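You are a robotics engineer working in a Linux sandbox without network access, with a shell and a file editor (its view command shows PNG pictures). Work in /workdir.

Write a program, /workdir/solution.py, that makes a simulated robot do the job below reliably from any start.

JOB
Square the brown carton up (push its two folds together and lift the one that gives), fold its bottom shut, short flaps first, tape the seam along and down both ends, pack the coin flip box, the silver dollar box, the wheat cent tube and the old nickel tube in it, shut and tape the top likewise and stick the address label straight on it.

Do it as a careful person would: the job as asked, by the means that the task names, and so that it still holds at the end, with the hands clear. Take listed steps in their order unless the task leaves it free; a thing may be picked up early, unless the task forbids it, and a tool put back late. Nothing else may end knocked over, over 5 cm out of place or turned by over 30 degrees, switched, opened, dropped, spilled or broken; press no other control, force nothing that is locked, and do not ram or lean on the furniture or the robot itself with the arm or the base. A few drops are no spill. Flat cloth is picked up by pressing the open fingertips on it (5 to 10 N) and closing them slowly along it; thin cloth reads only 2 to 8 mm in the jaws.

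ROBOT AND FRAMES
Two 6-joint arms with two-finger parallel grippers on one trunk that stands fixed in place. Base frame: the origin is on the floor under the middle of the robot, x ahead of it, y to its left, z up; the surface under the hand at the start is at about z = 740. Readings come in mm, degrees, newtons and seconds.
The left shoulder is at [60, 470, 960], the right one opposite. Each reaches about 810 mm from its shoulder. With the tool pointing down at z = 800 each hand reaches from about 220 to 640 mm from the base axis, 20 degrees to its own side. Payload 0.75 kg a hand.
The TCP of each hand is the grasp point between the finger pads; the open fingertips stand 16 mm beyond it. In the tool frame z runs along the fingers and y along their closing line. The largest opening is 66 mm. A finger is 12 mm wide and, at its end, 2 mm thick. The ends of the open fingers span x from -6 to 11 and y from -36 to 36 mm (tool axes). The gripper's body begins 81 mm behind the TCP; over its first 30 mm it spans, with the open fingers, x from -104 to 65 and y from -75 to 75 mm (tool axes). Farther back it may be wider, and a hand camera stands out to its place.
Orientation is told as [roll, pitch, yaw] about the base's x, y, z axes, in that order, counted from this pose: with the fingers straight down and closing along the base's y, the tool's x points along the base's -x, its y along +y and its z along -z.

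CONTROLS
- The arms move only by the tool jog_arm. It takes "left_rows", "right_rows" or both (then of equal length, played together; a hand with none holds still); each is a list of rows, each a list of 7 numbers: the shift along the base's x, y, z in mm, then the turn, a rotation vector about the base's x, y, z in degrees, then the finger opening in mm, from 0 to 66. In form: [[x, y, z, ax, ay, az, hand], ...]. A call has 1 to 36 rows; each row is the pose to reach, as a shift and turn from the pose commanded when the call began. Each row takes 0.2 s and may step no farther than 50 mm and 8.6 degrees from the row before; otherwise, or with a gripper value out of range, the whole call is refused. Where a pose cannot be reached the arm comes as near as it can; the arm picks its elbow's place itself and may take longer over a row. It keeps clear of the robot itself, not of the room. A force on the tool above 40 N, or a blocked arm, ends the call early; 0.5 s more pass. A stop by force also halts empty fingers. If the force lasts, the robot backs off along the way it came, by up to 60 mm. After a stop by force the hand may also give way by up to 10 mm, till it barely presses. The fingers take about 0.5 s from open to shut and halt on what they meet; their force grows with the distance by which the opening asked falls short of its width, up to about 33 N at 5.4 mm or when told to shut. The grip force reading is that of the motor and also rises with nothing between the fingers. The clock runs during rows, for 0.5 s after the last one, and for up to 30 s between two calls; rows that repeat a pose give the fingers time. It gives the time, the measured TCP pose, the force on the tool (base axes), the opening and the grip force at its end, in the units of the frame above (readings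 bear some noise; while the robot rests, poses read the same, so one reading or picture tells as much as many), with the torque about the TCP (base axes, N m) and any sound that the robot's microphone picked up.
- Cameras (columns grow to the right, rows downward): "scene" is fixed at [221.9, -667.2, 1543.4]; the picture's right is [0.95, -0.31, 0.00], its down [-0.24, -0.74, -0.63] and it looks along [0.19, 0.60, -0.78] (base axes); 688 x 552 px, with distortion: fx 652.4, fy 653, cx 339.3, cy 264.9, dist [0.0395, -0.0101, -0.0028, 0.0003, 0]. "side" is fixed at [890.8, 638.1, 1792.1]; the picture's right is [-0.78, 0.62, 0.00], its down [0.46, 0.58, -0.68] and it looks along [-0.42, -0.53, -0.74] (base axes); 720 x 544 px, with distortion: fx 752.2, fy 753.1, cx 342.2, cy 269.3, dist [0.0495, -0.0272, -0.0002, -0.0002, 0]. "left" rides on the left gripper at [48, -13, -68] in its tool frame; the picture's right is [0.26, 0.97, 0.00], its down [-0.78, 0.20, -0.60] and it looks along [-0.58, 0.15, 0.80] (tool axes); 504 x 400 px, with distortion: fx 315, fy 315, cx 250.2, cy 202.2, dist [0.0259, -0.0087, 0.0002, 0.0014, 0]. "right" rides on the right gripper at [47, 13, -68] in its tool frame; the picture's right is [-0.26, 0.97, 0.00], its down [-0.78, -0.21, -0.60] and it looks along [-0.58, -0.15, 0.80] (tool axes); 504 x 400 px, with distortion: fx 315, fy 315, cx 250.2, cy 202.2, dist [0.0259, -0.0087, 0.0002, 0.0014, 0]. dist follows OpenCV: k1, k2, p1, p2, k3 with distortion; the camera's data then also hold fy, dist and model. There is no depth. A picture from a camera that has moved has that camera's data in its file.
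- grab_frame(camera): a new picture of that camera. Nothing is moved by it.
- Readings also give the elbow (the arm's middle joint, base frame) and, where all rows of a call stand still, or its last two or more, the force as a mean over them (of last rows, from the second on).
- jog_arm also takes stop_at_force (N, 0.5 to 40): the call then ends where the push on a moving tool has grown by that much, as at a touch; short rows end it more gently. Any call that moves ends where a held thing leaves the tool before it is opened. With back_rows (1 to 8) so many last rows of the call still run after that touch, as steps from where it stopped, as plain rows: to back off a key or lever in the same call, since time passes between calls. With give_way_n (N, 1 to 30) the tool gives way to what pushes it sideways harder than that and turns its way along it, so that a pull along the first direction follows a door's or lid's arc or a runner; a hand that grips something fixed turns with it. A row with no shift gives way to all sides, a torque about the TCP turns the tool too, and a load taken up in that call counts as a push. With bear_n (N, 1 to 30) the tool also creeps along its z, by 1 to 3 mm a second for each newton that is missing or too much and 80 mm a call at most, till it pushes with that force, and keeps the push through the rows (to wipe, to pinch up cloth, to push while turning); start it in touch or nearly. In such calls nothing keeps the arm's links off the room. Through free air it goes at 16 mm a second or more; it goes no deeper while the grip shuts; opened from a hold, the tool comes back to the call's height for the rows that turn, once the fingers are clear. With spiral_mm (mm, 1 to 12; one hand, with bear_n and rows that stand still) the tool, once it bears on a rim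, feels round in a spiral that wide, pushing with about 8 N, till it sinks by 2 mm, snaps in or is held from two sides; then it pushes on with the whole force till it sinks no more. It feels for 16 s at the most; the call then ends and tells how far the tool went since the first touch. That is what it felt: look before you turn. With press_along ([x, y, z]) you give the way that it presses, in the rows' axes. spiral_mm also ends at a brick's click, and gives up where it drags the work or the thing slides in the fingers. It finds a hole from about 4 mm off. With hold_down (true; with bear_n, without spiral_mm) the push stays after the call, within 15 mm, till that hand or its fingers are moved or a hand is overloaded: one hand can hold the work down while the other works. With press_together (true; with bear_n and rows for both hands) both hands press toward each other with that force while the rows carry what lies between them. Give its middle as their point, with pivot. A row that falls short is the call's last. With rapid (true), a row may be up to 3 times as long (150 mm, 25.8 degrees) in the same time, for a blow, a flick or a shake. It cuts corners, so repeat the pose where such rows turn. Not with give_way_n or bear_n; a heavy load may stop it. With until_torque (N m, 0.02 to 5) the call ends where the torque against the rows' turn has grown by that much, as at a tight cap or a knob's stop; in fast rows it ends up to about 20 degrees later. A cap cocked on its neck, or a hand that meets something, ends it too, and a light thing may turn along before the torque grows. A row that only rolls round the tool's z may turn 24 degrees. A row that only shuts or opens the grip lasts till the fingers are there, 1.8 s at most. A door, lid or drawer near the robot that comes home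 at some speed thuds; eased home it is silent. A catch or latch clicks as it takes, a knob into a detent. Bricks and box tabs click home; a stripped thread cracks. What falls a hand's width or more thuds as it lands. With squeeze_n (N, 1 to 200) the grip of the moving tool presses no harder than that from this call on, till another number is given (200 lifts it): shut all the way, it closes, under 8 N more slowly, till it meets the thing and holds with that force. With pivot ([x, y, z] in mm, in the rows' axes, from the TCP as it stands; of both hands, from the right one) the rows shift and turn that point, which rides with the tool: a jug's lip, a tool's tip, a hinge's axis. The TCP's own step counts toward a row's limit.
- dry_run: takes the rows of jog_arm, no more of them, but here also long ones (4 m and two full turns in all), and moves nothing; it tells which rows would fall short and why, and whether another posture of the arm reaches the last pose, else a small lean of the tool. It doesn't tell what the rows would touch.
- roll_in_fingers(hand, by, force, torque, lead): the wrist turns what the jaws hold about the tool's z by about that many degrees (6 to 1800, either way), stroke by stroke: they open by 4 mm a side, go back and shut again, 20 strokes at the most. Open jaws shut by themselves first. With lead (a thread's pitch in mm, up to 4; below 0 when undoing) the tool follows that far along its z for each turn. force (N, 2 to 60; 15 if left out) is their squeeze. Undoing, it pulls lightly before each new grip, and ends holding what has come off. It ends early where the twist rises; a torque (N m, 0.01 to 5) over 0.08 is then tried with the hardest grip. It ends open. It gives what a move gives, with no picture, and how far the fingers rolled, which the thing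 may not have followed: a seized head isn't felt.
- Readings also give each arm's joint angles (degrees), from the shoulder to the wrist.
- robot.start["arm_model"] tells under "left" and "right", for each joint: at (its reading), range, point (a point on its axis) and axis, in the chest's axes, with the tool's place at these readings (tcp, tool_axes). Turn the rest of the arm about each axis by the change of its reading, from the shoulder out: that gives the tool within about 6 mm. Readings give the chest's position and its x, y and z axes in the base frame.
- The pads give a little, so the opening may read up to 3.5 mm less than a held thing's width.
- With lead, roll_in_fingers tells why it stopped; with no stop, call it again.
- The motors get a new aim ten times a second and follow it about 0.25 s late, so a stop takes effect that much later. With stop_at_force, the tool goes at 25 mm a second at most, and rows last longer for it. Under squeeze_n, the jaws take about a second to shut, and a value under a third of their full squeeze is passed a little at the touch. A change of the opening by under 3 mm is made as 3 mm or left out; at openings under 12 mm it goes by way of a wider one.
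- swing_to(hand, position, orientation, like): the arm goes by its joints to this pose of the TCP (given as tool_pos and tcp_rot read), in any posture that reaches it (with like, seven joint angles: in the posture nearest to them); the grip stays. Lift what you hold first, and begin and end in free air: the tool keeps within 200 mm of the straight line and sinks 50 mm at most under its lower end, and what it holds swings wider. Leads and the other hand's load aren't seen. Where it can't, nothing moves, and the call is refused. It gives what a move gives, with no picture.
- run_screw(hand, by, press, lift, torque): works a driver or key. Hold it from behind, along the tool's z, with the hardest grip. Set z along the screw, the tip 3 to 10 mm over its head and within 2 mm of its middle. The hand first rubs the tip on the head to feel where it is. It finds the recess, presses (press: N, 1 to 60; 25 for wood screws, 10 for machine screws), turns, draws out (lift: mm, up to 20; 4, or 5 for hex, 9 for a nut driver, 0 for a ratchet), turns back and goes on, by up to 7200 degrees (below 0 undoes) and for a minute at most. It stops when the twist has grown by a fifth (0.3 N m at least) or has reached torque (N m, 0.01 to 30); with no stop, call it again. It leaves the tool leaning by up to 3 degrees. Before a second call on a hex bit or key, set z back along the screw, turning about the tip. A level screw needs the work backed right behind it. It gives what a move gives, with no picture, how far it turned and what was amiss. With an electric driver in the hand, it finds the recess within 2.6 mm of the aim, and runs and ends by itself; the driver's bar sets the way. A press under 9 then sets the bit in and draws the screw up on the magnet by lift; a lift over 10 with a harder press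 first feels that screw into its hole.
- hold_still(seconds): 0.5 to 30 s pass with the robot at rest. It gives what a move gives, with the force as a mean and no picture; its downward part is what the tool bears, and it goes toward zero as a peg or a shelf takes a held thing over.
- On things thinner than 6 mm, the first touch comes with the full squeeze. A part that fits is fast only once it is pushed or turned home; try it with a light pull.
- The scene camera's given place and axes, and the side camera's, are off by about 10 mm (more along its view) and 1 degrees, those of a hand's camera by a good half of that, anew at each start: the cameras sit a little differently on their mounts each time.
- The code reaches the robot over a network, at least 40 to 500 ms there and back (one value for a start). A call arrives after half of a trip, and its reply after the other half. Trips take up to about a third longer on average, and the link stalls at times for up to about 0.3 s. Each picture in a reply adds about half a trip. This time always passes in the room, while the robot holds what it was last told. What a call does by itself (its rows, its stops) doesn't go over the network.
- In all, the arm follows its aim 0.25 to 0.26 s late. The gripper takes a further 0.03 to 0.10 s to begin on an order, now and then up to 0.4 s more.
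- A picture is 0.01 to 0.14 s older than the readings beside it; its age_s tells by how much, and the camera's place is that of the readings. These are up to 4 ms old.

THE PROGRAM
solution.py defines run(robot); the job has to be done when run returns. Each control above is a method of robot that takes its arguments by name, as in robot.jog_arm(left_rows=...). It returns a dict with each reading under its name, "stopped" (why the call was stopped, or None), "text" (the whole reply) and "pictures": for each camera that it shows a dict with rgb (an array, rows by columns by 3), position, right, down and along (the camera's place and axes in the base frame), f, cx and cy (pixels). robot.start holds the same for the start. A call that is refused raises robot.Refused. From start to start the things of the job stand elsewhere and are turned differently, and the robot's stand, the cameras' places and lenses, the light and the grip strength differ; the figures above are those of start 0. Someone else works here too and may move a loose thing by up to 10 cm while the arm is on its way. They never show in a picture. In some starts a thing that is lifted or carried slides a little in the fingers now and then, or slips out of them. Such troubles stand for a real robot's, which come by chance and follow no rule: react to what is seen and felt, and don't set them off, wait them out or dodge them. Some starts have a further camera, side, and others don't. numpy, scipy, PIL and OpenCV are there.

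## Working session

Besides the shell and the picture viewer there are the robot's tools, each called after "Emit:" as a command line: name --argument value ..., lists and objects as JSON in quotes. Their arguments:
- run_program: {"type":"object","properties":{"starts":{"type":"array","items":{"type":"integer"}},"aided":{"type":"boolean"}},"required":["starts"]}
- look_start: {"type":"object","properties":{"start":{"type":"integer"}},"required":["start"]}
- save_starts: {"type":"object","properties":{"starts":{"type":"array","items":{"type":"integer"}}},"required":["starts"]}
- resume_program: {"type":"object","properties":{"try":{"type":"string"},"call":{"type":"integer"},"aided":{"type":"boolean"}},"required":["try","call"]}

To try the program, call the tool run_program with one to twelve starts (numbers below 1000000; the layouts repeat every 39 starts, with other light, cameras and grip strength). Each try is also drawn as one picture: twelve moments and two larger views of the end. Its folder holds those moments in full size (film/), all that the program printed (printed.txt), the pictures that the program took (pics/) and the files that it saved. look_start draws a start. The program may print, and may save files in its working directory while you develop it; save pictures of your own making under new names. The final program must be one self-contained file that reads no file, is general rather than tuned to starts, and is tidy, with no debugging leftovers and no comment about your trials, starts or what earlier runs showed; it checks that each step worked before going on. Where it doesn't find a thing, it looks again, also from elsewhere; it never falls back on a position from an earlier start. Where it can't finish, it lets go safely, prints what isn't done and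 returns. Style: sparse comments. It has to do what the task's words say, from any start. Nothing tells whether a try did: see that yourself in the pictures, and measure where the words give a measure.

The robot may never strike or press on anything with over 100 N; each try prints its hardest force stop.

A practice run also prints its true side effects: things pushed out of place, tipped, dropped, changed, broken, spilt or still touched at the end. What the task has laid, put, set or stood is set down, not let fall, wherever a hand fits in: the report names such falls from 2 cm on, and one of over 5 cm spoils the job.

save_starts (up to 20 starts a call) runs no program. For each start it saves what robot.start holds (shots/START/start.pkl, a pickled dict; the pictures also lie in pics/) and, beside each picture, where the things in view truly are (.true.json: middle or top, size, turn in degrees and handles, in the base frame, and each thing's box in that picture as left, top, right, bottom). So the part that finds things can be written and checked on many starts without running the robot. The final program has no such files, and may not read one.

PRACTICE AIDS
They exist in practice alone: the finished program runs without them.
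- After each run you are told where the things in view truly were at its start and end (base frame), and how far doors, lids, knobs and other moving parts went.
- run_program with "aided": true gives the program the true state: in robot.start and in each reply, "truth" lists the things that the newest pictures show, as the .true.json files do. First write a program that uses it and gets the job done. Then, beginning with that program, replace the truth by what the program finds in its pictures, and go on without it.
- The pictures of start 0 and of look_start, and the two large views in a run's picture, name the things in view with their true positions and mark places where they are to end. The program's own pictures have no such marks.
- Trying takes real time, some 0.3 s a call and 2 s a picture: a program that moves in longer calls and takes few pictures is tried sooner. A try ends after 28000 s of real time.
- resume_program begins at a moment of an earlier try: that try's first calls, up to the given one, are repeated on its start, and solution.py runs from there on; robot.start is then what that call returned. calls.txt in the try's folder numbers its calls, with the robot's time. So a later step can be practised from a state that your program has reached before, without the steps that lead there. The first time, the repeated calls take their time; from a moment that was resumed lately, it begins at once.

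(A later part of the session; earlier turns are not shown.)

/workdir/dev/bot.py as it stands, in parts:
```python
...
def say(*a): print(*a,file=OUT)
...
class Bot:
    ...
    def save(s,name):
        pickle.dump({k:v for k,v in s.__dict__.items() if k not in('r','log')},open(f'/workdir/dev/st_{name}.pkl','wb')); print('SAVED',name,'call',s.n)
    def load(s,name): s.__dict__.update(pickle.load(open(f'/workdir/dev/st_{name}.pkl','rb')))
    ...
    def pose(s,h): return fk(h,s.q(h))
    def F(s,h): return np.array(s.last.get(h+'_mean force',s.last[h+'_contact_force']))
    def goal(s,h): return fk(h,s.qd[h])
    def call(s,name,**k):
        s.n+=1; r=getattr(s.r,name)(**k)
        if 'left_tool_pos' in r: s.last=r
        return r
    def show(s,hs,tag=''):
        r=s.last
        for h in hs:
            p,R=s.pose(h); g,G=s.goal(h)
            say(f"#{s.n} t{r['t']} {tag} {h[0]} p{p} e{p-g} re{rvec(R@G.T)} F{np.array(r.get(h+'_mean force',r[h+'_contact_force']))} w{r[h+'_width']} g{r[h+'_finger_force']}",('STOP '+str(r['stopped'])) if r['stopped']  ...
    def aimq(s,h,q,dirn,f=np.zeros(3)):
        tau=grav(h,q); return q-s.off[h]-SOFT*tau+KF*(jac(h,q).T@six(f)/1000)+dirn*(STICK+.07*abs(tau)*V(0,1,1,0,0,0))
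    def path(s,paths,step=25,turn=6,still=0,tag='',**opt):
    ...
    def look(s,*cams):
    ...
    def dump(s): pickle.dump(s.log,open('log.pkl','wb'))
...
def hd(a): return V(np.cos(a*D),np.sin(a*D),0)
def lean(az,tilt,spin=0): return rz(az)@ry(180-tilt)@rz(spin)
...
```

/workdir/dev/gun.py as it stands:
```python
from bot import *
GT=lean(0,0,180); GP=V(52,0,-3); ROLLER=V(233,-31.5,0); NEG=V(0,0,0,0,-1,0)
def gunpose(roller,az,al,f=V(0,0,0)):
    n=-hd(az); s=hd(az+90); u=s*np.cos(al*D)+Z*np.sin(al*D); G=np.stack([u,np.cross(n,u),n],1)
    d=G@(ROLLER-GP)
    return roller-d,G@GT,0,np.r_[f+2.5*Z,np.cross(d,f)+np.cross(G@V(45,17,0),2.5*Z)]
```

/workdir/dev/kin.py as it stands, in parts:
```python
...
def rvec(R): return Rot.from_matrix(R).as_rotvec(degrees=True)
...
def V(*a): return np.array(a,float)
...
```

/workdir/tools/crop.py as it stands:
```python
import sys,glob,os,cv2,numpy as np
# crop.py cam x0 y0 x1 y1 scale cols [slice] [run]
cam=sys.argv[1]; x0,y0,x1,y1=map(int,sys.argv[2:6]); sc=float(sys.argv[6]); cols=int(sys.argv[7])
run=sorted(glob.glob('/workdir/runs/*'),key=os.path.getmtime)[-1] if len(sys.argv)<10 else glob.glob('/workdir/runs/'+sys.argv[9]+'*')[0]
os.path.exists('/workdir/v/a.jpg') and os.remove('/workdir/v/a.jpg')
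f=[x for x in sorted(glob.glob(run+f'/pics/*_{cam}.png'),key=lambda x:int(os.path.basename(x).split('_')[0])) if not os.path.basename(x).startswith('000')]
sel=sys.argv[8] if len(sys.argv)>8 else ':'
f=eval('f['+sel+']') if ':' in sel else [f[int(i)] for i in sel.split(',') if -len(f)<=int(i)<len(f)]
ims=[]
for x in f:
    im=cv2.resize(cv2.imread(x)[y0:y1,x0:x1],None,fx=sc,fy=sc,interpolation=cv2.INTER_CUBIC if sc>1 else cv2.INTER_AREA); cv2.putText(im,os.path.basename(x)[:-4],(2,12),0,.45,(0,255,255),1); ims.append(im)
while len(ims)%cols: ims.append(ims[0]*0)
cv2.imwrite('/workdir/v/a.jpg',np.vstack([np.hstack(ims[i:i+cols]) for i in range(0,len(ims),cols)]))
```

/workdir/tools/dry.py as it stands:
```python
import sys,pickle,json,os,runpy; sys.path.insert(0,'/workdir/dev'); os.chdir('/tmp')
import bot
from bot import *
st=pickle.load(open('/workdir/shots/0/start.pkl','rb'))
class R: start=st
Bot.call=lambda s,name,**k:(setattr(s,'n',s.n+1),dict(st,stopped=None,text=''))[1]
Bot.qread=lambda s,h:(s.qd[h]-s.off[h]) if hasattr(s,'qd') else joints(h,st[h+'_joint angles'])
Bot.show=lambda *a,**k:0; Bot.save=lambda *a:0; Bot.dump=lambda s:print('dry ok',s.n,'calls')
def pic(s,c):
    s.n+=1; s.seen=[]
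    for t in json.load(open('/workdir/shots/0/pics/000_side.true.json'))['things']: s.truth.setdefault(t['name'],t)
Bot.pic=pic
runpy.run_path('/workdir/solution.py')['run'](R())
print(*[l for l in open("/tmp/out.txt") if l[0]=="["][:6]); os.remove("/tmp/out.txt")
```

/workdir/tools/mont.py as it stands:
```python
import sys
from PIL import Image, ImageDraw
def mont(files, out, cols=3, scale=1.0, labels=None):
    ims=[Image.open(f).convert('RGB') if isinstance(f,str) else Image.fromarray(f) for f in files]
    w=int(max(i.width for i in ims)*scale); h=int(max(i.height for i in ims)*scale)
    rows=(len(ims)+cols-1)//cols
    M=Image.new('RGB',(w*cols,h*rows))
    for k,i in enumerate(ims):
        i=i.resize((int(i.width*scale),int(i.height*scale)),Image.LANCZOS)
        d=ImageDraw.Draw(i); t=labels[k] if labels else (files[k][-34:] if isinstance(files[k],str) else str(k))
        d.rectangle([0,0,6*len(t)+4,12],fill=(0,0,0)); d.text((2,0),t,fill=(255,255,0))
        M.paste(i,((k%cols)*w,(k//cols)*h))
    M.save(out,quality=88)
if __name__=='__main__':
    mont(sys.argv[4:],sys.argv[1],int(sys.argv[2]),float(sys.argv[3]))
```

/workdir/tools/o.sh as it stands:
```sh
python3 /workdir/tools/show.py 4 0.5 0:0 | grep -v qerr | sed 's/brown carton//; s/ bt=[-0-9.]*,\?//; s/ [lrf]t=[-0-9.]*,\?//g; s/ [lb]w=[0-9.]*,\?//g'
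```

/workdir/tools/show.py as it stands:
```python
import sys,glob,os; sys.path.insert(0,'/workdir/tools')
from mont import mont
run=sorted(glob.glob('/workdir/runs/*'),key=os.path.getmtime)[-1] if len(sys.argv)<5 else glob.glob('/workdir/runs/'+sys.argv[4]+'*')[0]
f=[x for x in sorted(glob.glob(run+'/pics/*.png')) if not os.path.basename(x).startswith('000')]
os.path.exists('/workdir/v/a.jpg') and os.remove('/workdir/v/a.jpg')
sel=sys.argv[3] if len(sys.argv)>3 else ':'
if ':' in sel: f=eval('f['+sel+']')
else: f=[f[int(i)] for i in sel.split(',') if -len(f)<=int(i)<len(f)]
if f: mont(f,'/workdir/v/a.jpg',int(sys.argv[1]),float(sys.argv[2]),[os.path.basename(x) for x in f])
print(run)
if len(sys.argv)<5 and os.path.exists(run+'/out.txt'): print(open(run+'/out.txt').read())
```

View /workdir/v/a.jpg

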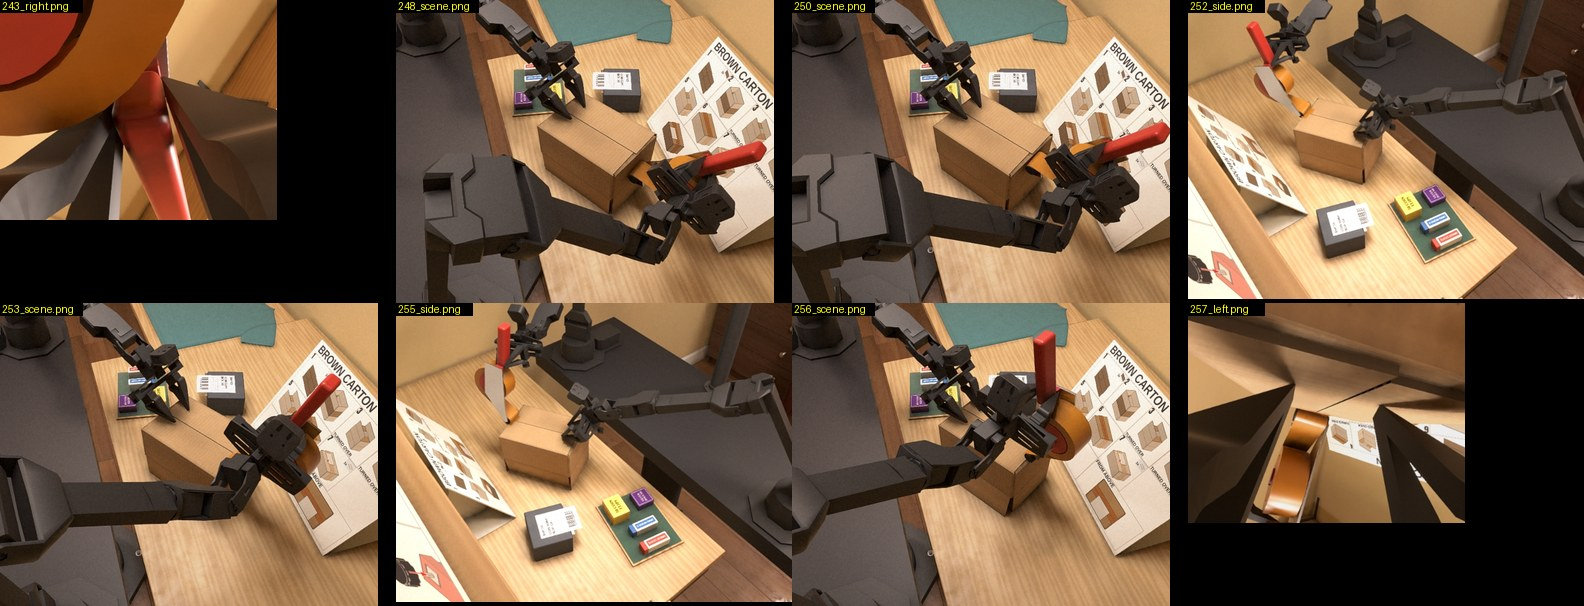

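```bash
cd /workdir; sed -i 's/GP=V(52,0,-3)/GP=V(58,2,2)/' dev/gun.py; cat > solution.py <<'E'
import sys; sys.path.insert(0,'/workdir/dev')
from gun import *
def run(robot):
    b=Bot(robot,0); b.load('k'); b.last=robot.start; b.verbose=False
    e=hd(122); a=32; C=V(423,-155.5,914)
    def G(s,z,al,f=V(0,0,0)): return gunpose(C+s*e+z*Z,a,al,f)
    def st(P,*cams):
        b.path({'right':P},step=6,turn=3,still=2); p,R=b.pose('right'); r=p+R@GT.T@(ROLLER-GP)-C
        say('roller',V(r@e,r@hd(a),r[2]),'F',V(b.F('right')@e,b.F('right')[2]),'re',rvec(R@b.goal('right')[1].T)); cams and b.look(*cams)
    for f in(0,3,6): st([G(-126,-50,-55,f*e)])
    st([G(-126,-15,-55,6*e),G(-126,0,-55,4*e+2*Z)],'scene')
    st([G(-126,12,-55,2*e+2*Z),G(-124,26,-58),G(-106,26,-65)],'side')
    for f in(0,3,6): st([G(-106,14,-65,-f*Z)])
    st([G(-60,14,-68,-6*Z+2*e)],'side')
    st([G(20,14,-70,-6*Z+2*e)],'side','scene','left')
    b.save('l'); b.dump()
E
python3 tools/dry.py
```

```text
dry ok 212 calls
```

Emit:
resume_program --try "047_start0" --call 196 --aided true

```text
start 0: the program ran to its end; ended at 304 s after 16 calls; force stops 0; side effects: swap carton back bottom is still touched; swap carton front bottom is still touched; tape gun is still touched; picture: runs/049_start0/film.png
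truly, at the start (base frame, mm): brown carton middle [442.0, -169.0, 742.0], turned -94.0 degrees; coin flip box middle [390.0, 138.0, 768.0], turned -101.0 degrees; brown carton inside top [400.0, -166.0, 818.0], turned -94.0 degrees; silver dollar box middle [300.0, 156.0, 761.0], turned -101.0 degrees; wheat cent tube middle [376.0, 288.0, 762.0], turned -101.0 degrees; old nickel tube middle [364.0, 229.0, 762.0], turned -101.0 degrees; address label middle [564.0, 96.0, 815.0], turned -111.0 degrees; goods board middle [360.0, 207.0, 744.0], turned -101.0 degrees; brown carton left bottom flap middle [362.0, -129.0, 748.0], turned to 0.0 degrees (shut 90.0, open 0.0); brown carton front bottom flap middle [356.0, -164.0, 742.0], turned to 0.0 degrees (shut 90.0, open 0.0); brown carton left wall middle [444.0, -134.0, 748.0], turned to 2.0 degrees (shut 90.0, open 0.0); brown carton back bottom flap middle [347.0, -313.0, 751.0], turned to 0.0 degrees (shut 90.0, open 0.0); brown carton back wall middle [433.0, -319.0, 751.0], turned to 178.0 degrees (shut 90.0, open 0.0); label feeder middle [588.0, 87.0, 777.0], turned -111.0 degrees; brown carton left top flap middle [526.0, -139.0, 748.0], turned to 0.0 degrees (shut 90.0, open 0.0); brown carton right bottom flap middle [348.0, -349.0, 744.0], turned to -0.0 degrees (shut 90.0, open 0.0)
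truly, at the end (base frame, mm): brown carton middle [490.0, -116.0, 864.0], turned 122.0 degrees; coin flip box middle [390.0, 140.0, 768.0], turned -102.0 degrees; brown carton inside top [424.0, -156.0, 906.0], turned 122.0 degrees; silver dollar box middle [300.0, 156.0, 761.0], turned -101.0 degrees; wheat cent tube middle [376.0, 288.0, 762.0], turned -101.0 degrees; old nickel tube middle [364.0, 229.0, 762.0], turned -101.0 degrees; address label middle [564.0, 96.0, 815.0], turned -111.0 degrees; brown carton right bottom flap middle [383.0, -92.0, 905.0], turned to 94.0 degrees (shut 90.0, open 0.0); red tape gun middle [457.0, -217.0, 1037.0], turned 124.0 degrees; brown carton right wall middle [364.0, -58.0, 864.0], turned to 87.4 degrees (shut 90.0, open 0.0); brown carton front bottom flap middle [457.0, -136.0, 912.0], turned to 90.3 degrees (shut 90.0, open 0.0); brown carton back bottom flap middle [388.0, -171.0, 912.0], turned to 90.4 degrees (shut 90.0, open 0.0); brown carton back wall middle [356.0, -191.0, 864.0], turned to 92.6 degrees (shut 90.0, open 0.0); brown carton left bottom flap middle [463.0, -215.0, 908.0], turned to 91.0 degrees (shut 90.0, open 0.0); brown carton right top flap middle [364.0, -58.0, 781.0], turned to -0.0 degrees (shut 90.0, open 0.0); brown carton front top flap middle [490.0, -116.0, 778.0], turned to -0.9 degrees (shut 90.0, open 0.0)
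truly, parts that move: brown carton left bottom flap turns from 90 (shut) to 0 (open) degrees: 0 at the start, 0 to 91 on the way, 91 at the end; brown carton front bottom flap turns from 90 (shut) to 0 (open) degrees: 0 at the start, 0 to 90.3 on the way, 90.3 at the end; brown carton left wall turns from 90 (shut) to 0 (open) degrees: 2 at the start, 2 to 2 on the way, 2 at the end; brown carton back bottom flap turns from 90 (shut) to 0 (open) degrees: 0 at the start, 0 to 90.4 on the way, 90.4 at the end; brown carton back wall turns from 90 (shut) to 0 (open) degrees: 178 at the start, 92.6 to 178 on the way, 92.6 at the end; brown carton left top flap turns from 90 (shut) to 0 (open) degrees: 0 at the start, 0 to 0 on the way, 0 at the end; brown carton right bottom flap turns from 90 (shut) to 0 (open) degrees: -0 at the start, -0 to 94.1 on the way, 94 at the end; brown carton right wall turns from 90 (shut) to 0 (open) degrees: 87.4 at the start, 87.4 to 87.4 on the way, 87.4 at the end
SAVED l call 212
```

```bash
cd /workdir; sh tools/o.sh; python3 tools/show.py 3 0.7 1: >/dev/null
```

```text
/workdir/runs/049_start0
roller [-127.3   -1.1  -54.8] F [-3.2 -7.5] re [-0.5  0.1  0.1]
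roller [-126.6   -1.   -54.5] F [-5.5 -7.9] re [-0.8 -0.2  0. ]
roller [-125.4   -1.6  -55.5] F [-6.4 -7. ] re [-1.2 -0.4  0.4]
roller [-124.9   -0.8   -6.6] F [-3.4 -9.3] re [-1.5 -0.5  0.7]
#201 LOOK [489, -116, 864] y122 t90, bb=90, fb=90, lb=91, rb=94, rw=87, red tape gun[553, -362, 997] y124 t90 intool [-58.7   2.    1.5] [ 34.6 -16.4   1.5]
roller [-107.7   -1.4   20.6] F [-3.  -6.3] re [-0.4  0.5 -0.1]
#203 LOOK [489, -116, 864] y122 t90, bb=90, fb=90, lb=91, rb=94, rw=87, red tape gun[534, -336, 1041] y124 t90 intool [-58.5   1.7   0.7] [ 34.7 -16.2   0.8]
roller [-106.7   -0.6   13.5] F [-0.4 -0.7] re [ 0.  -0.1 -0.2]
roller [-104.6   -1.4   13.3] F [0.1 0.7] re [0.5 0.4 0. ]
roller [-102.8   -2.9   12.1] F [0.  2.3] re [0.9 1.1 0.2]
roller [-50.5  -1.6  12.6] F [-2.1  0.4] re [1.6 1.8 0.3]
#208 LOOK [490, -116, 864] y122 t90, bb=90, fb=90, lb=91, rb=94, rw=87, red tape gun[503, -286, 1034] y124 t89 intool [-58.4   0.9   0.3] [ 35.  -15.9   0.5]
roller [29.2 -3.1 13.3] F [-1.  -0.6] re [1.7 1.7 0.4]
#212 LOOK [490, -116, 864] y122 t90, bb=90, fb=90, lb=91, rb=94, rw=87, red tape gun[457, -217, 1037] y124 t89 intool [-57.6   0.5  -0.5] [ 35.8 -16.8  -0.4]
```

View /workdir/v/a.jpg

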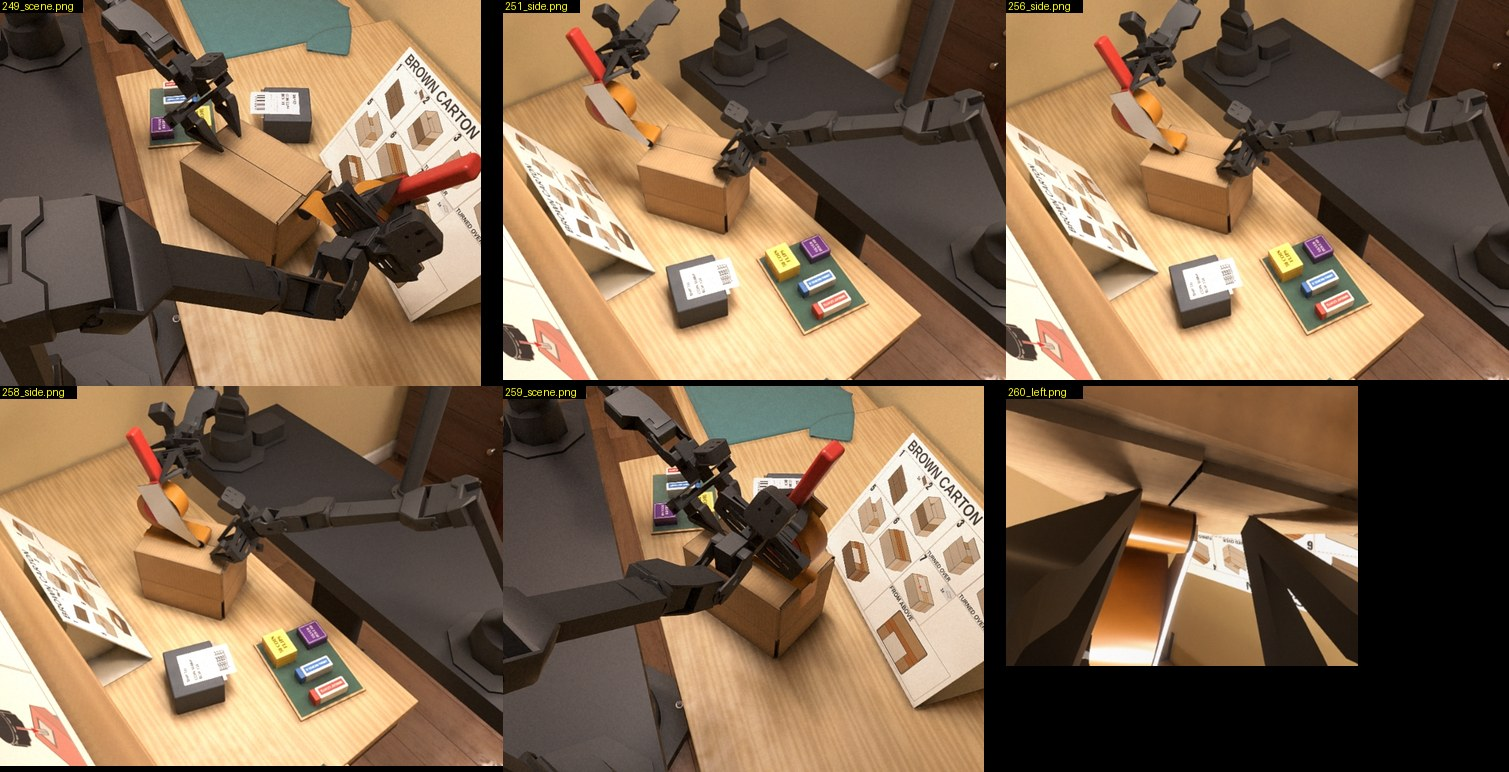

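```bash
cd /workdir; python3 - <<'E'
import cv2,numpy as np
r='runs/049_start0/pics/'
a=cv2.resize(cv2.imread(r+'258_side.png')[120:290,160:360],None,fx=3,fy=3,interpolation=cv2.INTER_CUBIC)
b=cv2.resize(cv2.imread(r+'259_scene.png')[220:390,320:520],None,fx=3,fy=3,interpolation=cv2.INTER_CUBIC)
cv2.imwrite('v/a.jpg',np.hstack([a,b]))
E
```

```text
(no output)
```

View /workdir/v/a.jpg

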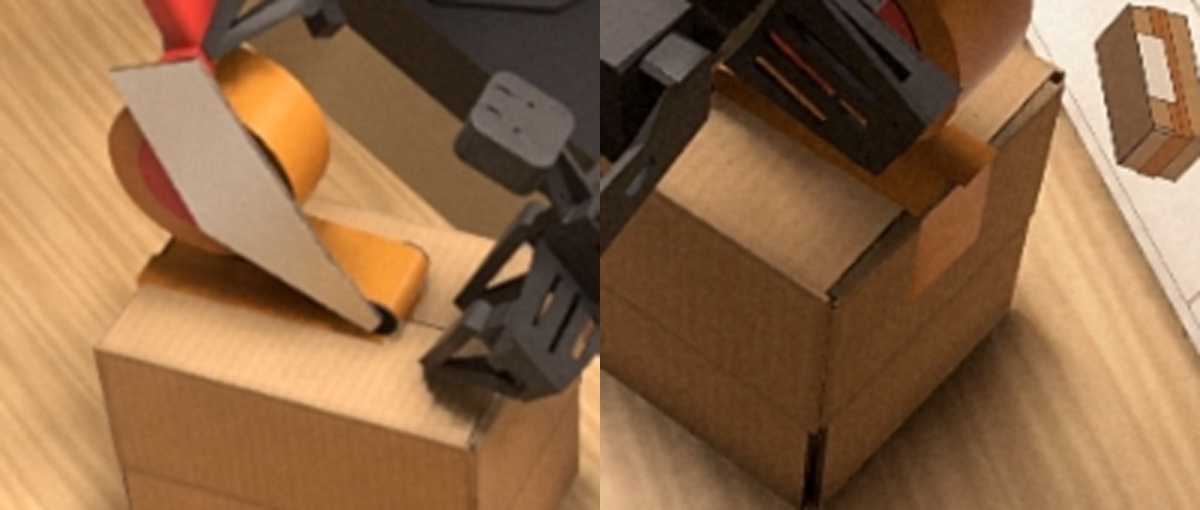

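```bash
cd /workdir; python3 tools/crop.py side 160 120 360 290 2 4 -4: 045; cat runs/045_start0/out.txt | grep roller
```

```text
roller [22.4 -5.9 19. ] F [-0.1 -1.9] re [-1.   1.3  0.8]
roller [21.2 -7.9  8.6] F [-0.8 -0.6] re [-1.3  2.8  0.1]
roller [25.9 -8.9  8.9] F [-0.6  1.6] re [-0.1  4.3 -0.4]
roller [ 27.4 -10.2   6.6] F [-1.8  4.3] re [ 0.6  5.8 -1.5]
roller [-23.5 -11.5   5.6] F [2.4 0.6] re [ 1.2  6.5 -0.3]
roller [-77.8  -8.1   4.8] F [2.8 0.9] re [ 1.4  6.5 -0.4]
roller [-12.9  -9.5   5.4] F [-2.6  2.2] re [ 0.6  5.4 -1. ]
roller [-18.4  -2.6  52.9] F [-0.4 -6.4] re [-0.8  1.9  0.5]
```

View /workdir/v/a.jpg

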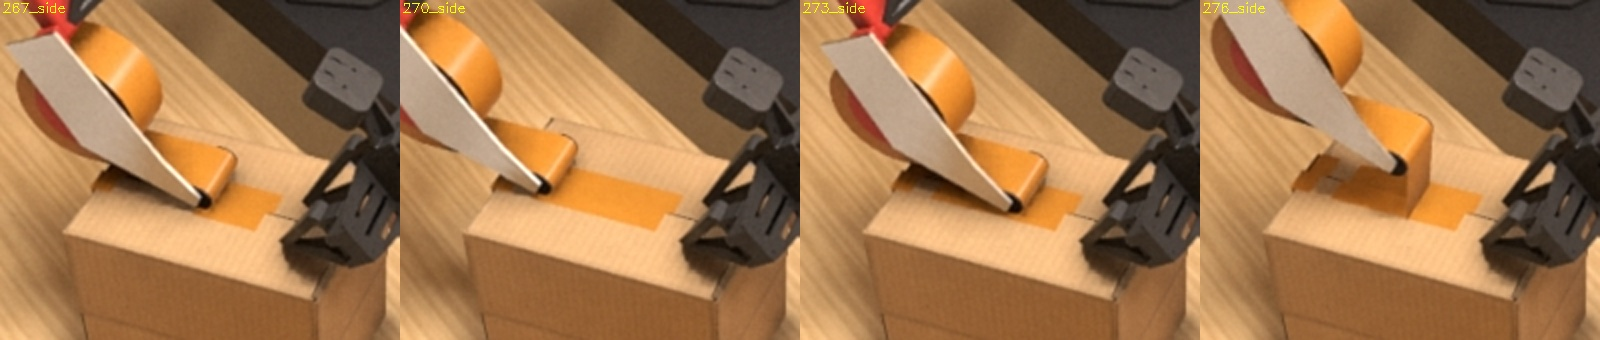

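```bash
cd /workdir; cat > solution.py <<'E'
import sys; sys.path.insert(0,'/workdir/dev')
from gun import *
TIP=V(-5,0,16)
def run(robot):
    b=Bot(robot,0); b.load('l'); b.last=robot.start; b.verbose=False
    e=hd(122); a=32; C=V(423,-155.5,914)
    def G(s,z,al,f=V(0,0,0)): return gunpose(C+s*e+z*Z,a,al,f)
    def st(P,*cams):
        b.path({'right':P},step=6,turn=3,still=2); p,R=b.pose('right'); r=p+R@GT.T@(ROLLER-GP)-C
        say('roller',V(r@e,r@hd(a),r[2]),'F',V(b.F('right')@e,b.F('right')[2]),'re',rvec(R@b.goal('right')[1].T)); cams and b.look(*cams)
    p,R=b.goal('left'); R2=lean(262,55); T=C+55*e+58*hd(a)-R2@V(7,0,16)
    b.path({'left':[(p,R,50),(p+25*Z+15*e,R,30),(T+35*Z+20*e,R2,20),(T+10*Z,R2,20),(T,R2,20,-18*Z)]},step=12,still=2); b.show(['left']); b.look('side','scene')
    st([G(60,14,-85,-6*Z),G(100,14,-105,-6*Z)],'side')
    st([G(108,14,-110,-5*Z),G(118,16,-115,-2*Z),G(132,12,-125),G(132,-5,-135)],'side','scene'); b.save('m')
    for f in(0,3,6): st([G(126,-8,-135,-f*e)])
    st([G(126,-55,-135,-6*e)],'side','scene'); b.save('n')
    for al in(-125,-115,-105): st([G(126+(al+135)*.2,-55,al,-6*e)],'side')
    st([G(160,-55,-115)],'side','scene')
    b.dump()
E
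python3 tools/dry.py
```

```text
dry ok 235 calls
```

Emit:
resume_program --try "049_start0" --call 212 --aided true

```text
start 0: the program ran to its end; ended at 341 s after 23 calls; force stops 0; side effects: swap carton front bottom is still touched; tape gun is still touched; picture: runs/050_start0/film.png
truly, at the start (base frame, mm): brown carton middle [442.0, -169.0, 742.0], turned -94.0 degrees; coin flip box middle [390.0, 138.0, 768.0], turned -101.0 degrees; brown carton inside top [400.0, -166.0, 818.0], turned -94.0 degrees; silver dollar box middle [300.0, 156.0, 761.0], turned -101.0 degrees; wheat cent tube middle [376.0, 288.0, 762.0], turned -101.0 degrees; old nickel tube middle [364.0, 229.0, 762.0], turned -101.0 degrees; address label middle [564.0, 96.0, 815.0], turned -111.0 degrees; goods board middle [360.0, 207.0, 744.0], turned -101.0 degrees; brown carton left bottom flap middle [362.0, -129.0, 748.0], turned to 0.0 degrees (shut 90.0, open 0.0); brown carton front bottom flap middle [356.0, -164.0, 742.0], turned to 0.0 degrees (shut 90.0, open 0.0); brown carton left wall middle [444.0, -134.0, 748.0], turned to 2.0 degrees (shut 90.0, open 0.0); brown carton back bottom flap middle [347.0, -313.0, 751.0], turned to 0.0 degrees (shut 90.0, open 0.0); brown carton back wall middle [433.0, -319.0, 751.0], turned to 178.0 degrees (shut 90.0, open 0.0); label feeder middle [588.0, 87.0, 777.0], turned -111.0 degrees; brown carton left top flap middle [526.0, -139.0, 748.0], turned to 0.0 degrees (shut 90.0, open 0.0); brown carton right bottom flap middle [348.0, -349.0, 744.0], turned to -0.0 degrees (shut 90.0, open 0.0)
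truly, at the end (base frame, mm): brown carton middle [492.0, -114.0, 864.0], turned 122.0 degrees; coin flip box middle [390.0, 140.0, 768.0], turned -102.0 degrees; brown carton inside top [427.0, -155.0, 906.0], turned 122.0 degrees; silver dollar box middle [300.0, 156.0, 761.0], turned -101.0 degrees; wheat cent tube middle [376.0, 288.0, 762.0], turned -101.0 degrees; old nickel tube middle [364.0, 229.0, 762.0], turned -101.0 degrees; address label middle [564.0, 96.0, 815.0], turned -111.0 degrees; red tape gun middle [326.0, -13.0, 1003.0], turned -64.0 degrees; brown carton right bottom flap middle [385.0, -90.0, 905.0], turned to 94.0 degrees (shut 90.0, open 0.0); brown carton front bottom flap middle [460.0, -134.0, 912.0], turned to 90.3 degrees (shut 90.0, open 0.0); brown carton right wall middle [366.0, -57.0, 864.0], turned to 87.5 degrees (shut 90.0, open 0.0); brown carton back bottom flap middle [391.0, -170.0, 912.0], turned to 90.3 degrees (shut 90.0, open 0.0); brown carton left bottom flap middle [466.0, -214.0, 908.0], turned to 91.0 degrees (shut 90.0, open 0.0); brown carton back wall middle [359.0, -190.0, 864.0], turned to 92.5 degrees (shut 90.0, open 0.0); brown carton front top flap middle [492.0, -115.0, 778.0], turned to 1.4 degrees (shut 90.0, open 0.0); brown carton right top flap middle [367.0, -57.0, 781.0], turned to -0.0 degrees (shut 90.0, open 0.0)
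truly, parts that move: brown carton left bottom flap turns from 90 (shut) to 0 (open) degrees: 0 at the start, 0 to 91 on the way, 91 at the end; brown carton front bottom flap turns from 90 (shut) to 0 (open) degrees: 0 at the start, 0 to 90.3 on the way, 90.3 at the end; brown carton left wall turns from 90 (shut) to 0 (open) degrees: 2 at the start, 2 to 2 on the way, 2 at the end; brown carton back bottom flap turns from 90 (shut) to 0 (open) degrees: 0 at the start, 0 to 90.4 on the way, 90.3 at the end; brown carton back wall turns from 90 (shut) to 0 (open) degrees: 178 at the start, 92.5 to 178 on the way, 92.5 at the end; brown carton left top flap turns from 90 (shut) to 0 (open) degrees: 0 at the start, 0 to 0 on the way, 0 at the end; brown carton right bottom flap turns from 90 (shut) to 0 (open) degrees: -0 at the start, -0 to 94.1 on the way, 94 at the end; brown carton right wall turns from 90 (shut) to 0 (open) degrees: 87.4 at the start, 87.4 to 87.5 on the way, 87.5 at the end
SAVED m call 220
SAVED n call 226
```

```bash
cd /workdir; sh tools/o.sh; python3 tools/crop.py side 170 40 470 320 1.2 4
```

```text
/workdir/runs/050_start0
#213 t310.4  l p[443.7 -69.9 930.9] e[-0.6 -0.8  2. ] re[-0.3  0.5  0.1] F[-4.2  3.6 21.3] w20.4 g0.0 
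#215 LOOK [490, -116, 864] y122 t90, bb=90, fb=90, lb=91, rb=94, rw=87, red tape gun[456, -217, 1037] y125 t89 intool [-57.7  -0.1  -0.4] [ 35.9 -16.8  -1. ]
roller [92.5  1.4 13.7] F [-3.4  3.7] re [-0.9 -0.7 -0.4]
#217 LOOK [490, -116, 864] y122 t90, bb=90, fb=90, lb=91, rb=94, rw=87, red tape gun[377, -88, 1075] y-58 t90 intool [-57.1  -0.3  -1.5] [ 36.5 -18.   -2.3]
roller [133.9  -1.3  -8.8] F [-4.2 -3.1] re [ 1.   0.9 -0.3]
#220 LOOK [490, -116, 864] y122 t90, bb=90, fb=90, lb=91, rb=94, rw=87, red tape gun[317, 4, 1041] y-58 t90 intool [-56.4  -0.3  -3.4] [ 37.1 -18.5  -2.9]
roller [133.2  -2.2 -13.3] F [ 5.4 -5.8] re [1.2 1.1 0. ]
roller [132.2  -1.1 -15.3] F [ 7.5 -6.1] re [1.7 1.4 0. ]
roller [126.6  -0.3 -16.5] F [ 7.4 -6.4] re [ 1.8  1.7 -0.9]
roller [125.4   1.1 -58.1] F [ 5.8 -0.2] re [ 1.6  0.7 -0.6]
#226 LOOK [490, -116, 864] y122 t90, bb=90, fb=90, lb=91, rb=94, rw=87, red tape gun[322, -3, 991] y-61 t89 intool [-56.5  -3.6  -0.7] [ 37.3 -17.3  -4.1]
roller [131.2  -0.5 -55.7] F [10.7 -4.1] re [ 0.7  0.2 -0. ]
#228 LOOK [490, -116, 864] y122 t90, bb=90, fb=90, lb=91, rb=94, rw=87, red tape gun[329, -17, 1000] y-62 t89 intool [-57.1  -3.6   0.2] [ 37.6 -16.4  -3.4]
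roller [139.2  -0.4 -51.2] F [ 9.9 -2.1] re [ 1.3 -0.   1. ]
#230 LOOK [491, -115, 864] y122 t90, bb=90, fb=90, lb=91, rb=94, rw=87, red tape gun[337, -33, 1009] y-60 t89 intool [-57.   -3.7  -0. ] [ 37.1 -16.3  -3.5]
roller [145.7   1.4 -43.8] F [10.4  1.9] re [ 2.5 -0.2  1.1]
#232 LOOK [491, -115, 864] y122 t90, bb=90, fb=90, lb=91, rb=94, rw=88, red tape gun[348, -51, 1016] y-61 t90 intool [-57.6  -3.5  -0.1] [ 36.6 -16.2  -4. ]
roller [161.4  -1.4 -56.8] F [-3.9 -2.8] re [0.6 0.5 0.1]
#235 LOOK [492, -114, 864] y122 t90, bb=90, fb=90, lb=91, rb=94, rw=88, red tape gun[326, -13, 1003] y-64 t88 intool [-56.8  -4.1  -0.7] [ 37.6 -16.4  -3.6]
```

View /workdir/v/a.jpg

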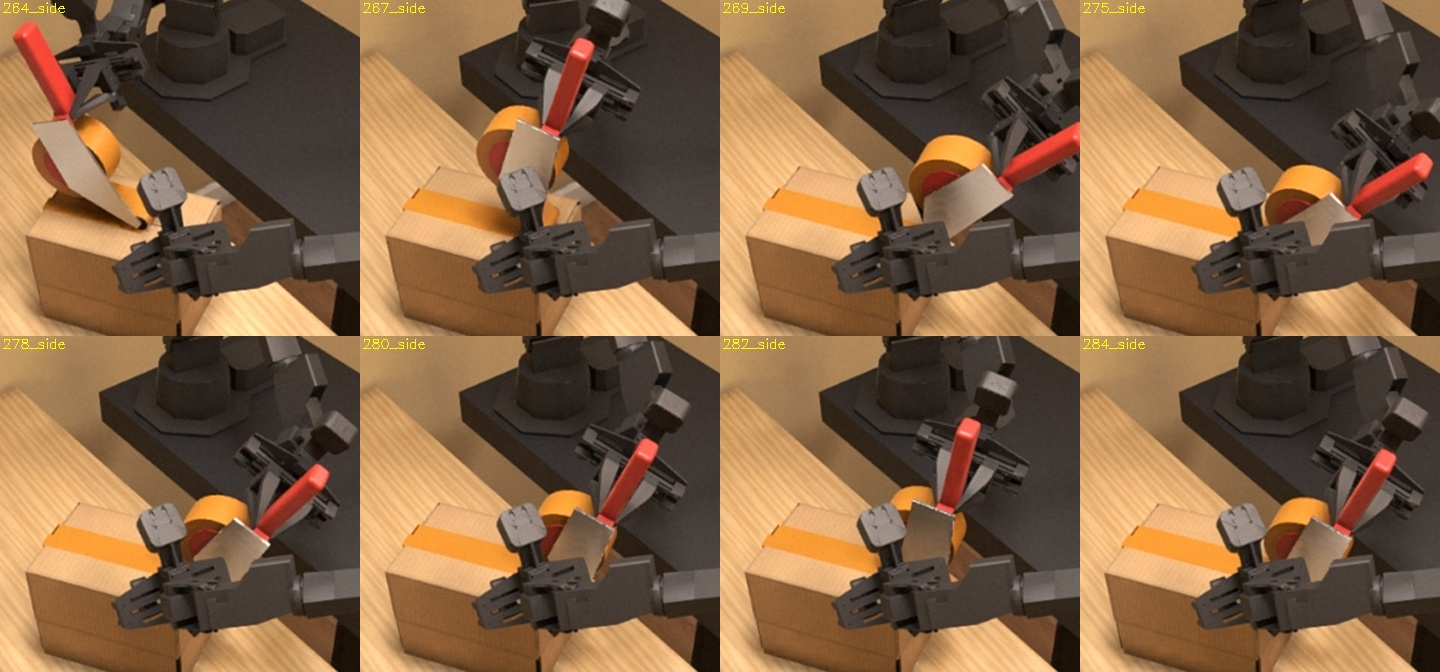

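```bash
cd /workdir; tail -12 runs/050_start0/calls.txt | cut -c1-200; python3 tools/crop.py scene 150 60 400 290 1.6 4; ls runs/050_start0 runs/050_start0/film
```

```text
224 331.1 s jog_arm
225 331.2 s grab_frame
226 331.4 s grab_frame
227 333.5 s jog_arm
228 333.6 s grab_frame
229 335.7 s jog_arm
230 335.8 s grab_frame
231 337.8 s jog_arm
232 337.9 s grab_frame
233 341.0 s jog_arm
234 341.1 s grab_frame
235 341.3 s grab_frame
runs/050_start0:
calls.txt
film
film.png
log.pkl
out.txt
pics
printed.txt
solution.py

runs/050_start0/film:
00_281s.png
01_297s.png
02_297s.png
03_311s.png
04_311s.png
05_325s.png
06_325s.png
07_331s.png
08_331s.png
09_341s.png
10_341s.png
11_341s.png
```

View /workdir/v/a.jpg

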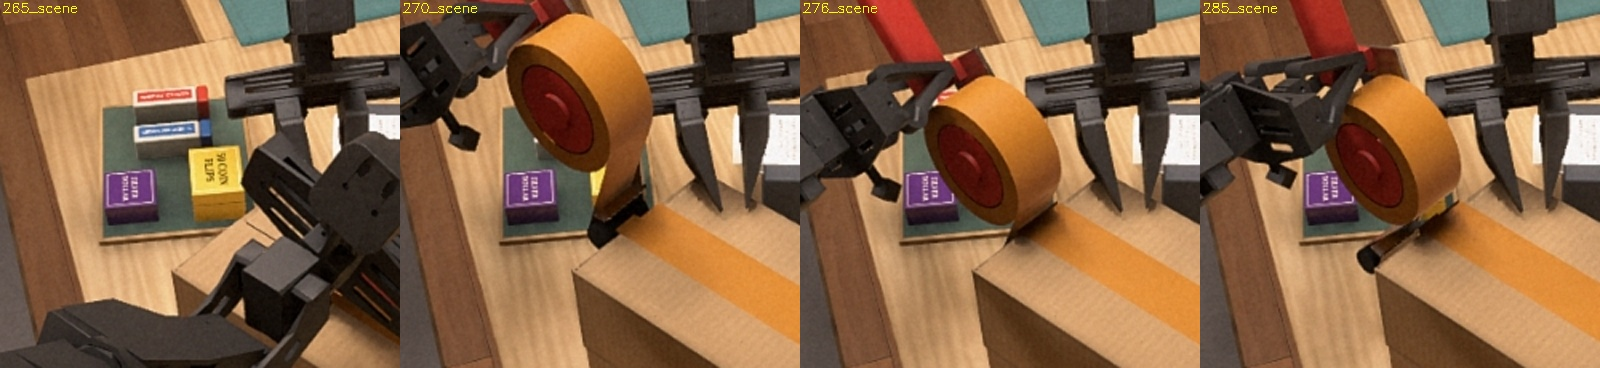

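```bash
cd /workdir; python3 - <<'E'
s=open('dev/bot.py').read()
s=s.replace("""        if 'left_tool_pos' in r: s.last=r
""","""        if 'left_tool_pos' in r: s.last=r
        x=[l for l in r.get('text','').split('\\n') if l and not l.startswith(('left_','right_','t:','chest','left joints','right joints','stopped','stops so far'))]
        if x and name!='grab_frame': say(f'#{s.n} TEXT',*x)
""").replace(""",*[l for l in r['text'].split('\\n') if not l.startswith(('left_','right_','t:','chest','left joints','right joints','stopped','stops so far'))])""",")")
open('dev/bot.py','w').write(s)
s=open('solution.py').read()
i=s.index("    p,R=b.goal('left')")
s=s[:i].replace("load('l')","load('n')")+"""    for al in(-125,-115,-105): st([G(126+(al+135)*.2,-55,al,-6*e)])
    st([G(160,-55,-115)])
    p,R=b.goal('left'); b.path({'left':[(p,R,20),(p+40*Z,R,20),(p+V(40,150,120),R,60)]}); b.look('side','scene')
    st([G(190,-20,-115)],'side','scene')
    st([G(220,60,-115)],'side','scene')
    b.dump()
"""
open('solution.py','w').write(s)
E
python3 tools/dry.py
```

```text
dry ok 239 calls
```

Emit:
resume_program --try "050_start0" --call 226 --aided true

```text
start 0: the program ran to its end; ended at 352 s after 13 calls; force stops 0; side effects: tape gun is still touched; picture: runs/051_start0/film.png
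truly, at the start (base frame, mm): brown carton middle [442.0, -169.0, 742.0], turned -94.0 degrees; coin flip box middle [390.0, 138.0, 768.0], turned -101.0 degrees; brown carton inside top [400.0, -166.0, 818.0], turned -94.0 degrees; silver dollar box middle [300.0, 156.0, 761.0], turned -101.0 degrees; wheat cent tube middle [376.0, 288.0, 762.0], turned -101.0 degrees; old nickel tube middle [364.0, 229.0, 762.0], turned -101.0 degrees; address label middle [564.0, 96.0, 815.0], turned -111.0 degrees; goods board middle [360.0, 207.0, 744.0], turned -101.0 degrees; brown carton left bottom flap middle [362.0, -129.0, 748.0], turned to 0.0 degrees (shut 90.0, open 0.0); brown carton front bottom flap middle [356.0, -164.0, 742.0], turned to 0.0 degrees (shut 90.0, open 0.0); brown carton left wall middle [444.0, -134.0, 748.0], turned to 2.0 degrees (shut 90.0, open 0.0); brown carton back bottom flap middle [347.0, -313.0, 751.0], turned to 0.0 degrees (shut 90.0, open 0.0); brown carton back wall middle [433.0, -319.0, 751.0], turned to 178.0 degrees (shut 90.0, open 0.0); label feeder middle [588.0, 87.0, 777.0], turned -111.0 degrees; brown carton left top flap middle [526.0, -139.0, 748.0], turned to 0.0 degrees (shut 90.0, open 0.0); brown carton right bottom flap middle [348.0, -349.0, 744.0], turned to -0.0 degrees (shut 90.0, open 0.0)
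truly, at the end (base frame, mm): brown carton middle [492.0, -114.0, 864.0], turned 122.0 degrees; coin flip box middle [390.0, 140.0, 768.0], turned -102.0 degrees; brown carton inside top [427.0, -155.0, 906.0], turned 122.0 degrees; silver dollar box middle [300.0, 156.0, 761.0], turned -101.0 degrees; wheat cent tube middle [376.0, 288.0, 762.0], turned -101.0 degrees; old nickel tube middle [364.0, 229.0, 762.0], turned -101.0 degrees; address label middle [564.0, 96.0, 815.0], turned -111.0 degrees; red tape gun middle [294.0, 40.0, 1113.0], turned -64.0 degrees; brown carton right bottom flap middle [385.0, -90.0, 906.0], turned to 94.0 degrees (shut 90.0, open 0.0); brown carton front bottom flap middle [460.0, -135.0, 912.0], turned to 90.3 degrees (shut 90.0, open 0.0); brown carton right wall middle [366.0, -57.0, 864.0], turned to 87.5 degrees (shut 90.0, open 0.0); label feeder middle [588.0, 87.0, 777.0], turned -111.0 degrees; brown carton back bottom flap middle [391.0, -170.0, 912.0], turned to 90.3 degrees (shut 90.0, open 0.0); brown carton right top flap middle [367.0, -57.0, 782.0], turned to -0.0 degrees (shut 90.0, open 0.0); brown carton left bottom flap middle [466.0, -214.0, 908.0], turned to 90.6 degrees (shut 90.0, open 0.0); brown carton front top flap middle [492.0, -115.0, 778.0], turned to 1.4 degrees (shut 90.0, open 0.0)
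truly, parts that move: brown carton left bottom flap turns from 90 (shut) to 0 (open) degrees: 0 at the start, 0 to 91 on the way, 90.6 at the end; brown carton front bottom flap turns from 90 (shut) to 0 (open) degrees: 0 at the start, 0 to 90.3 on the way, 90.3 at the end; brown carton left wall turns from 90 (shut) to 0 (open) degrees: 2 at the start, 2 to 2 on the way, 2 at the end; brown carton back bottom flap turns from 90 (shut) to 0 (open) degrees: 0 at the start, 0 to 90.4 on the way, 90.3 at the end; brown carton back wall turns from 90 (shut) to 0 (open) degrees: 178 at the start, 92.5 to 178 on the way, 92.5 at the end; brown carton left top flap turns from 90 (shut) to 0 (open) degrees: 0 at the start, 0 to 0 on the way, 0 at the end; brown carton right bottom flap turns from 90 (shut) to 0 (open) degrees: -0 at the start, -0 to 94 on the way, 94 at the end; brown carton right wall turns from 90 (shut) to 0 (open) degrees: 87.4 at the start, 87.4 to 87.5 on the way, 87.5 at the end
```

```bash
cd /workdir; sh tools/o.sh | grep -v LOOK; python3 tools/crop.py side 220 80 520 360 1.6 3
```

```text
/workdir/runs/051_start0
roller [131.2  -0.4 -55.8] F [10.3 -3.9] re [ 0.7  0.2 -0. ]
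roller [138.3  -0.1 -50.7] F [10.3 -1.3] re [ 1.2 -0.3  1. ]
roller [146.1   1.3 -44. ] F [10.8  1.1] re [ 2.3 -0.3  1.1]
roller [160.9  -0.9 -57. ] F [-3.9 -3.1] re [0.6 0.3 0.1]
roller [190.   -1.6 -25.7] F [ 0.7 -7.7] re [-0.1  0.7  0.2]
roller [221.4   0.3  53.6] F [ 1.4 -7.8] re [0.2 0.5 0. ]
```

View /workdir/v/a.jpg

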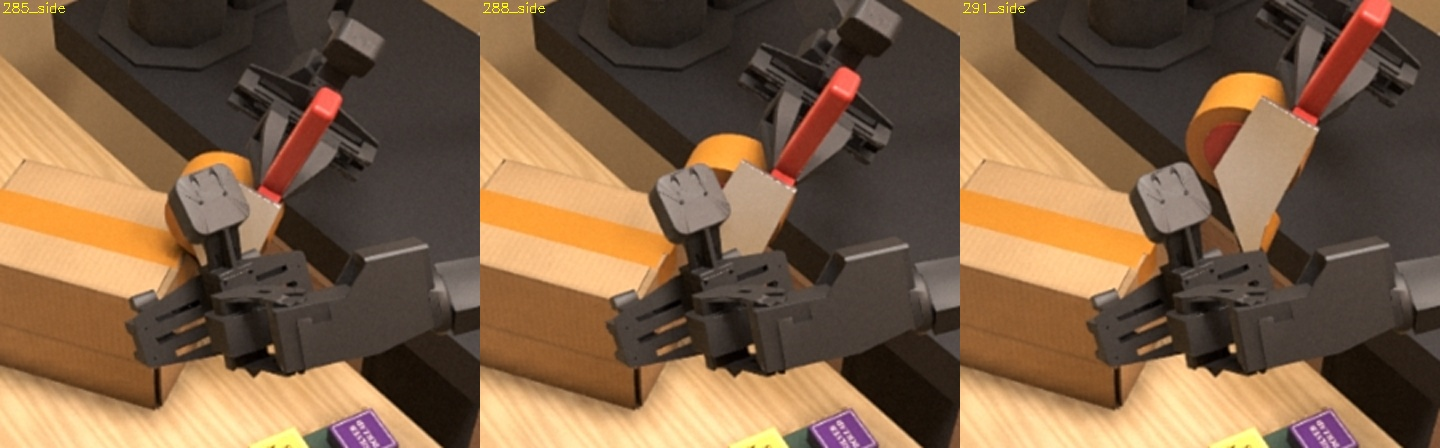

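```bash
cd /workdir; python3 tools/crop.py scene 130 20 400 290 1.8 3
```

```text
(no output)
```

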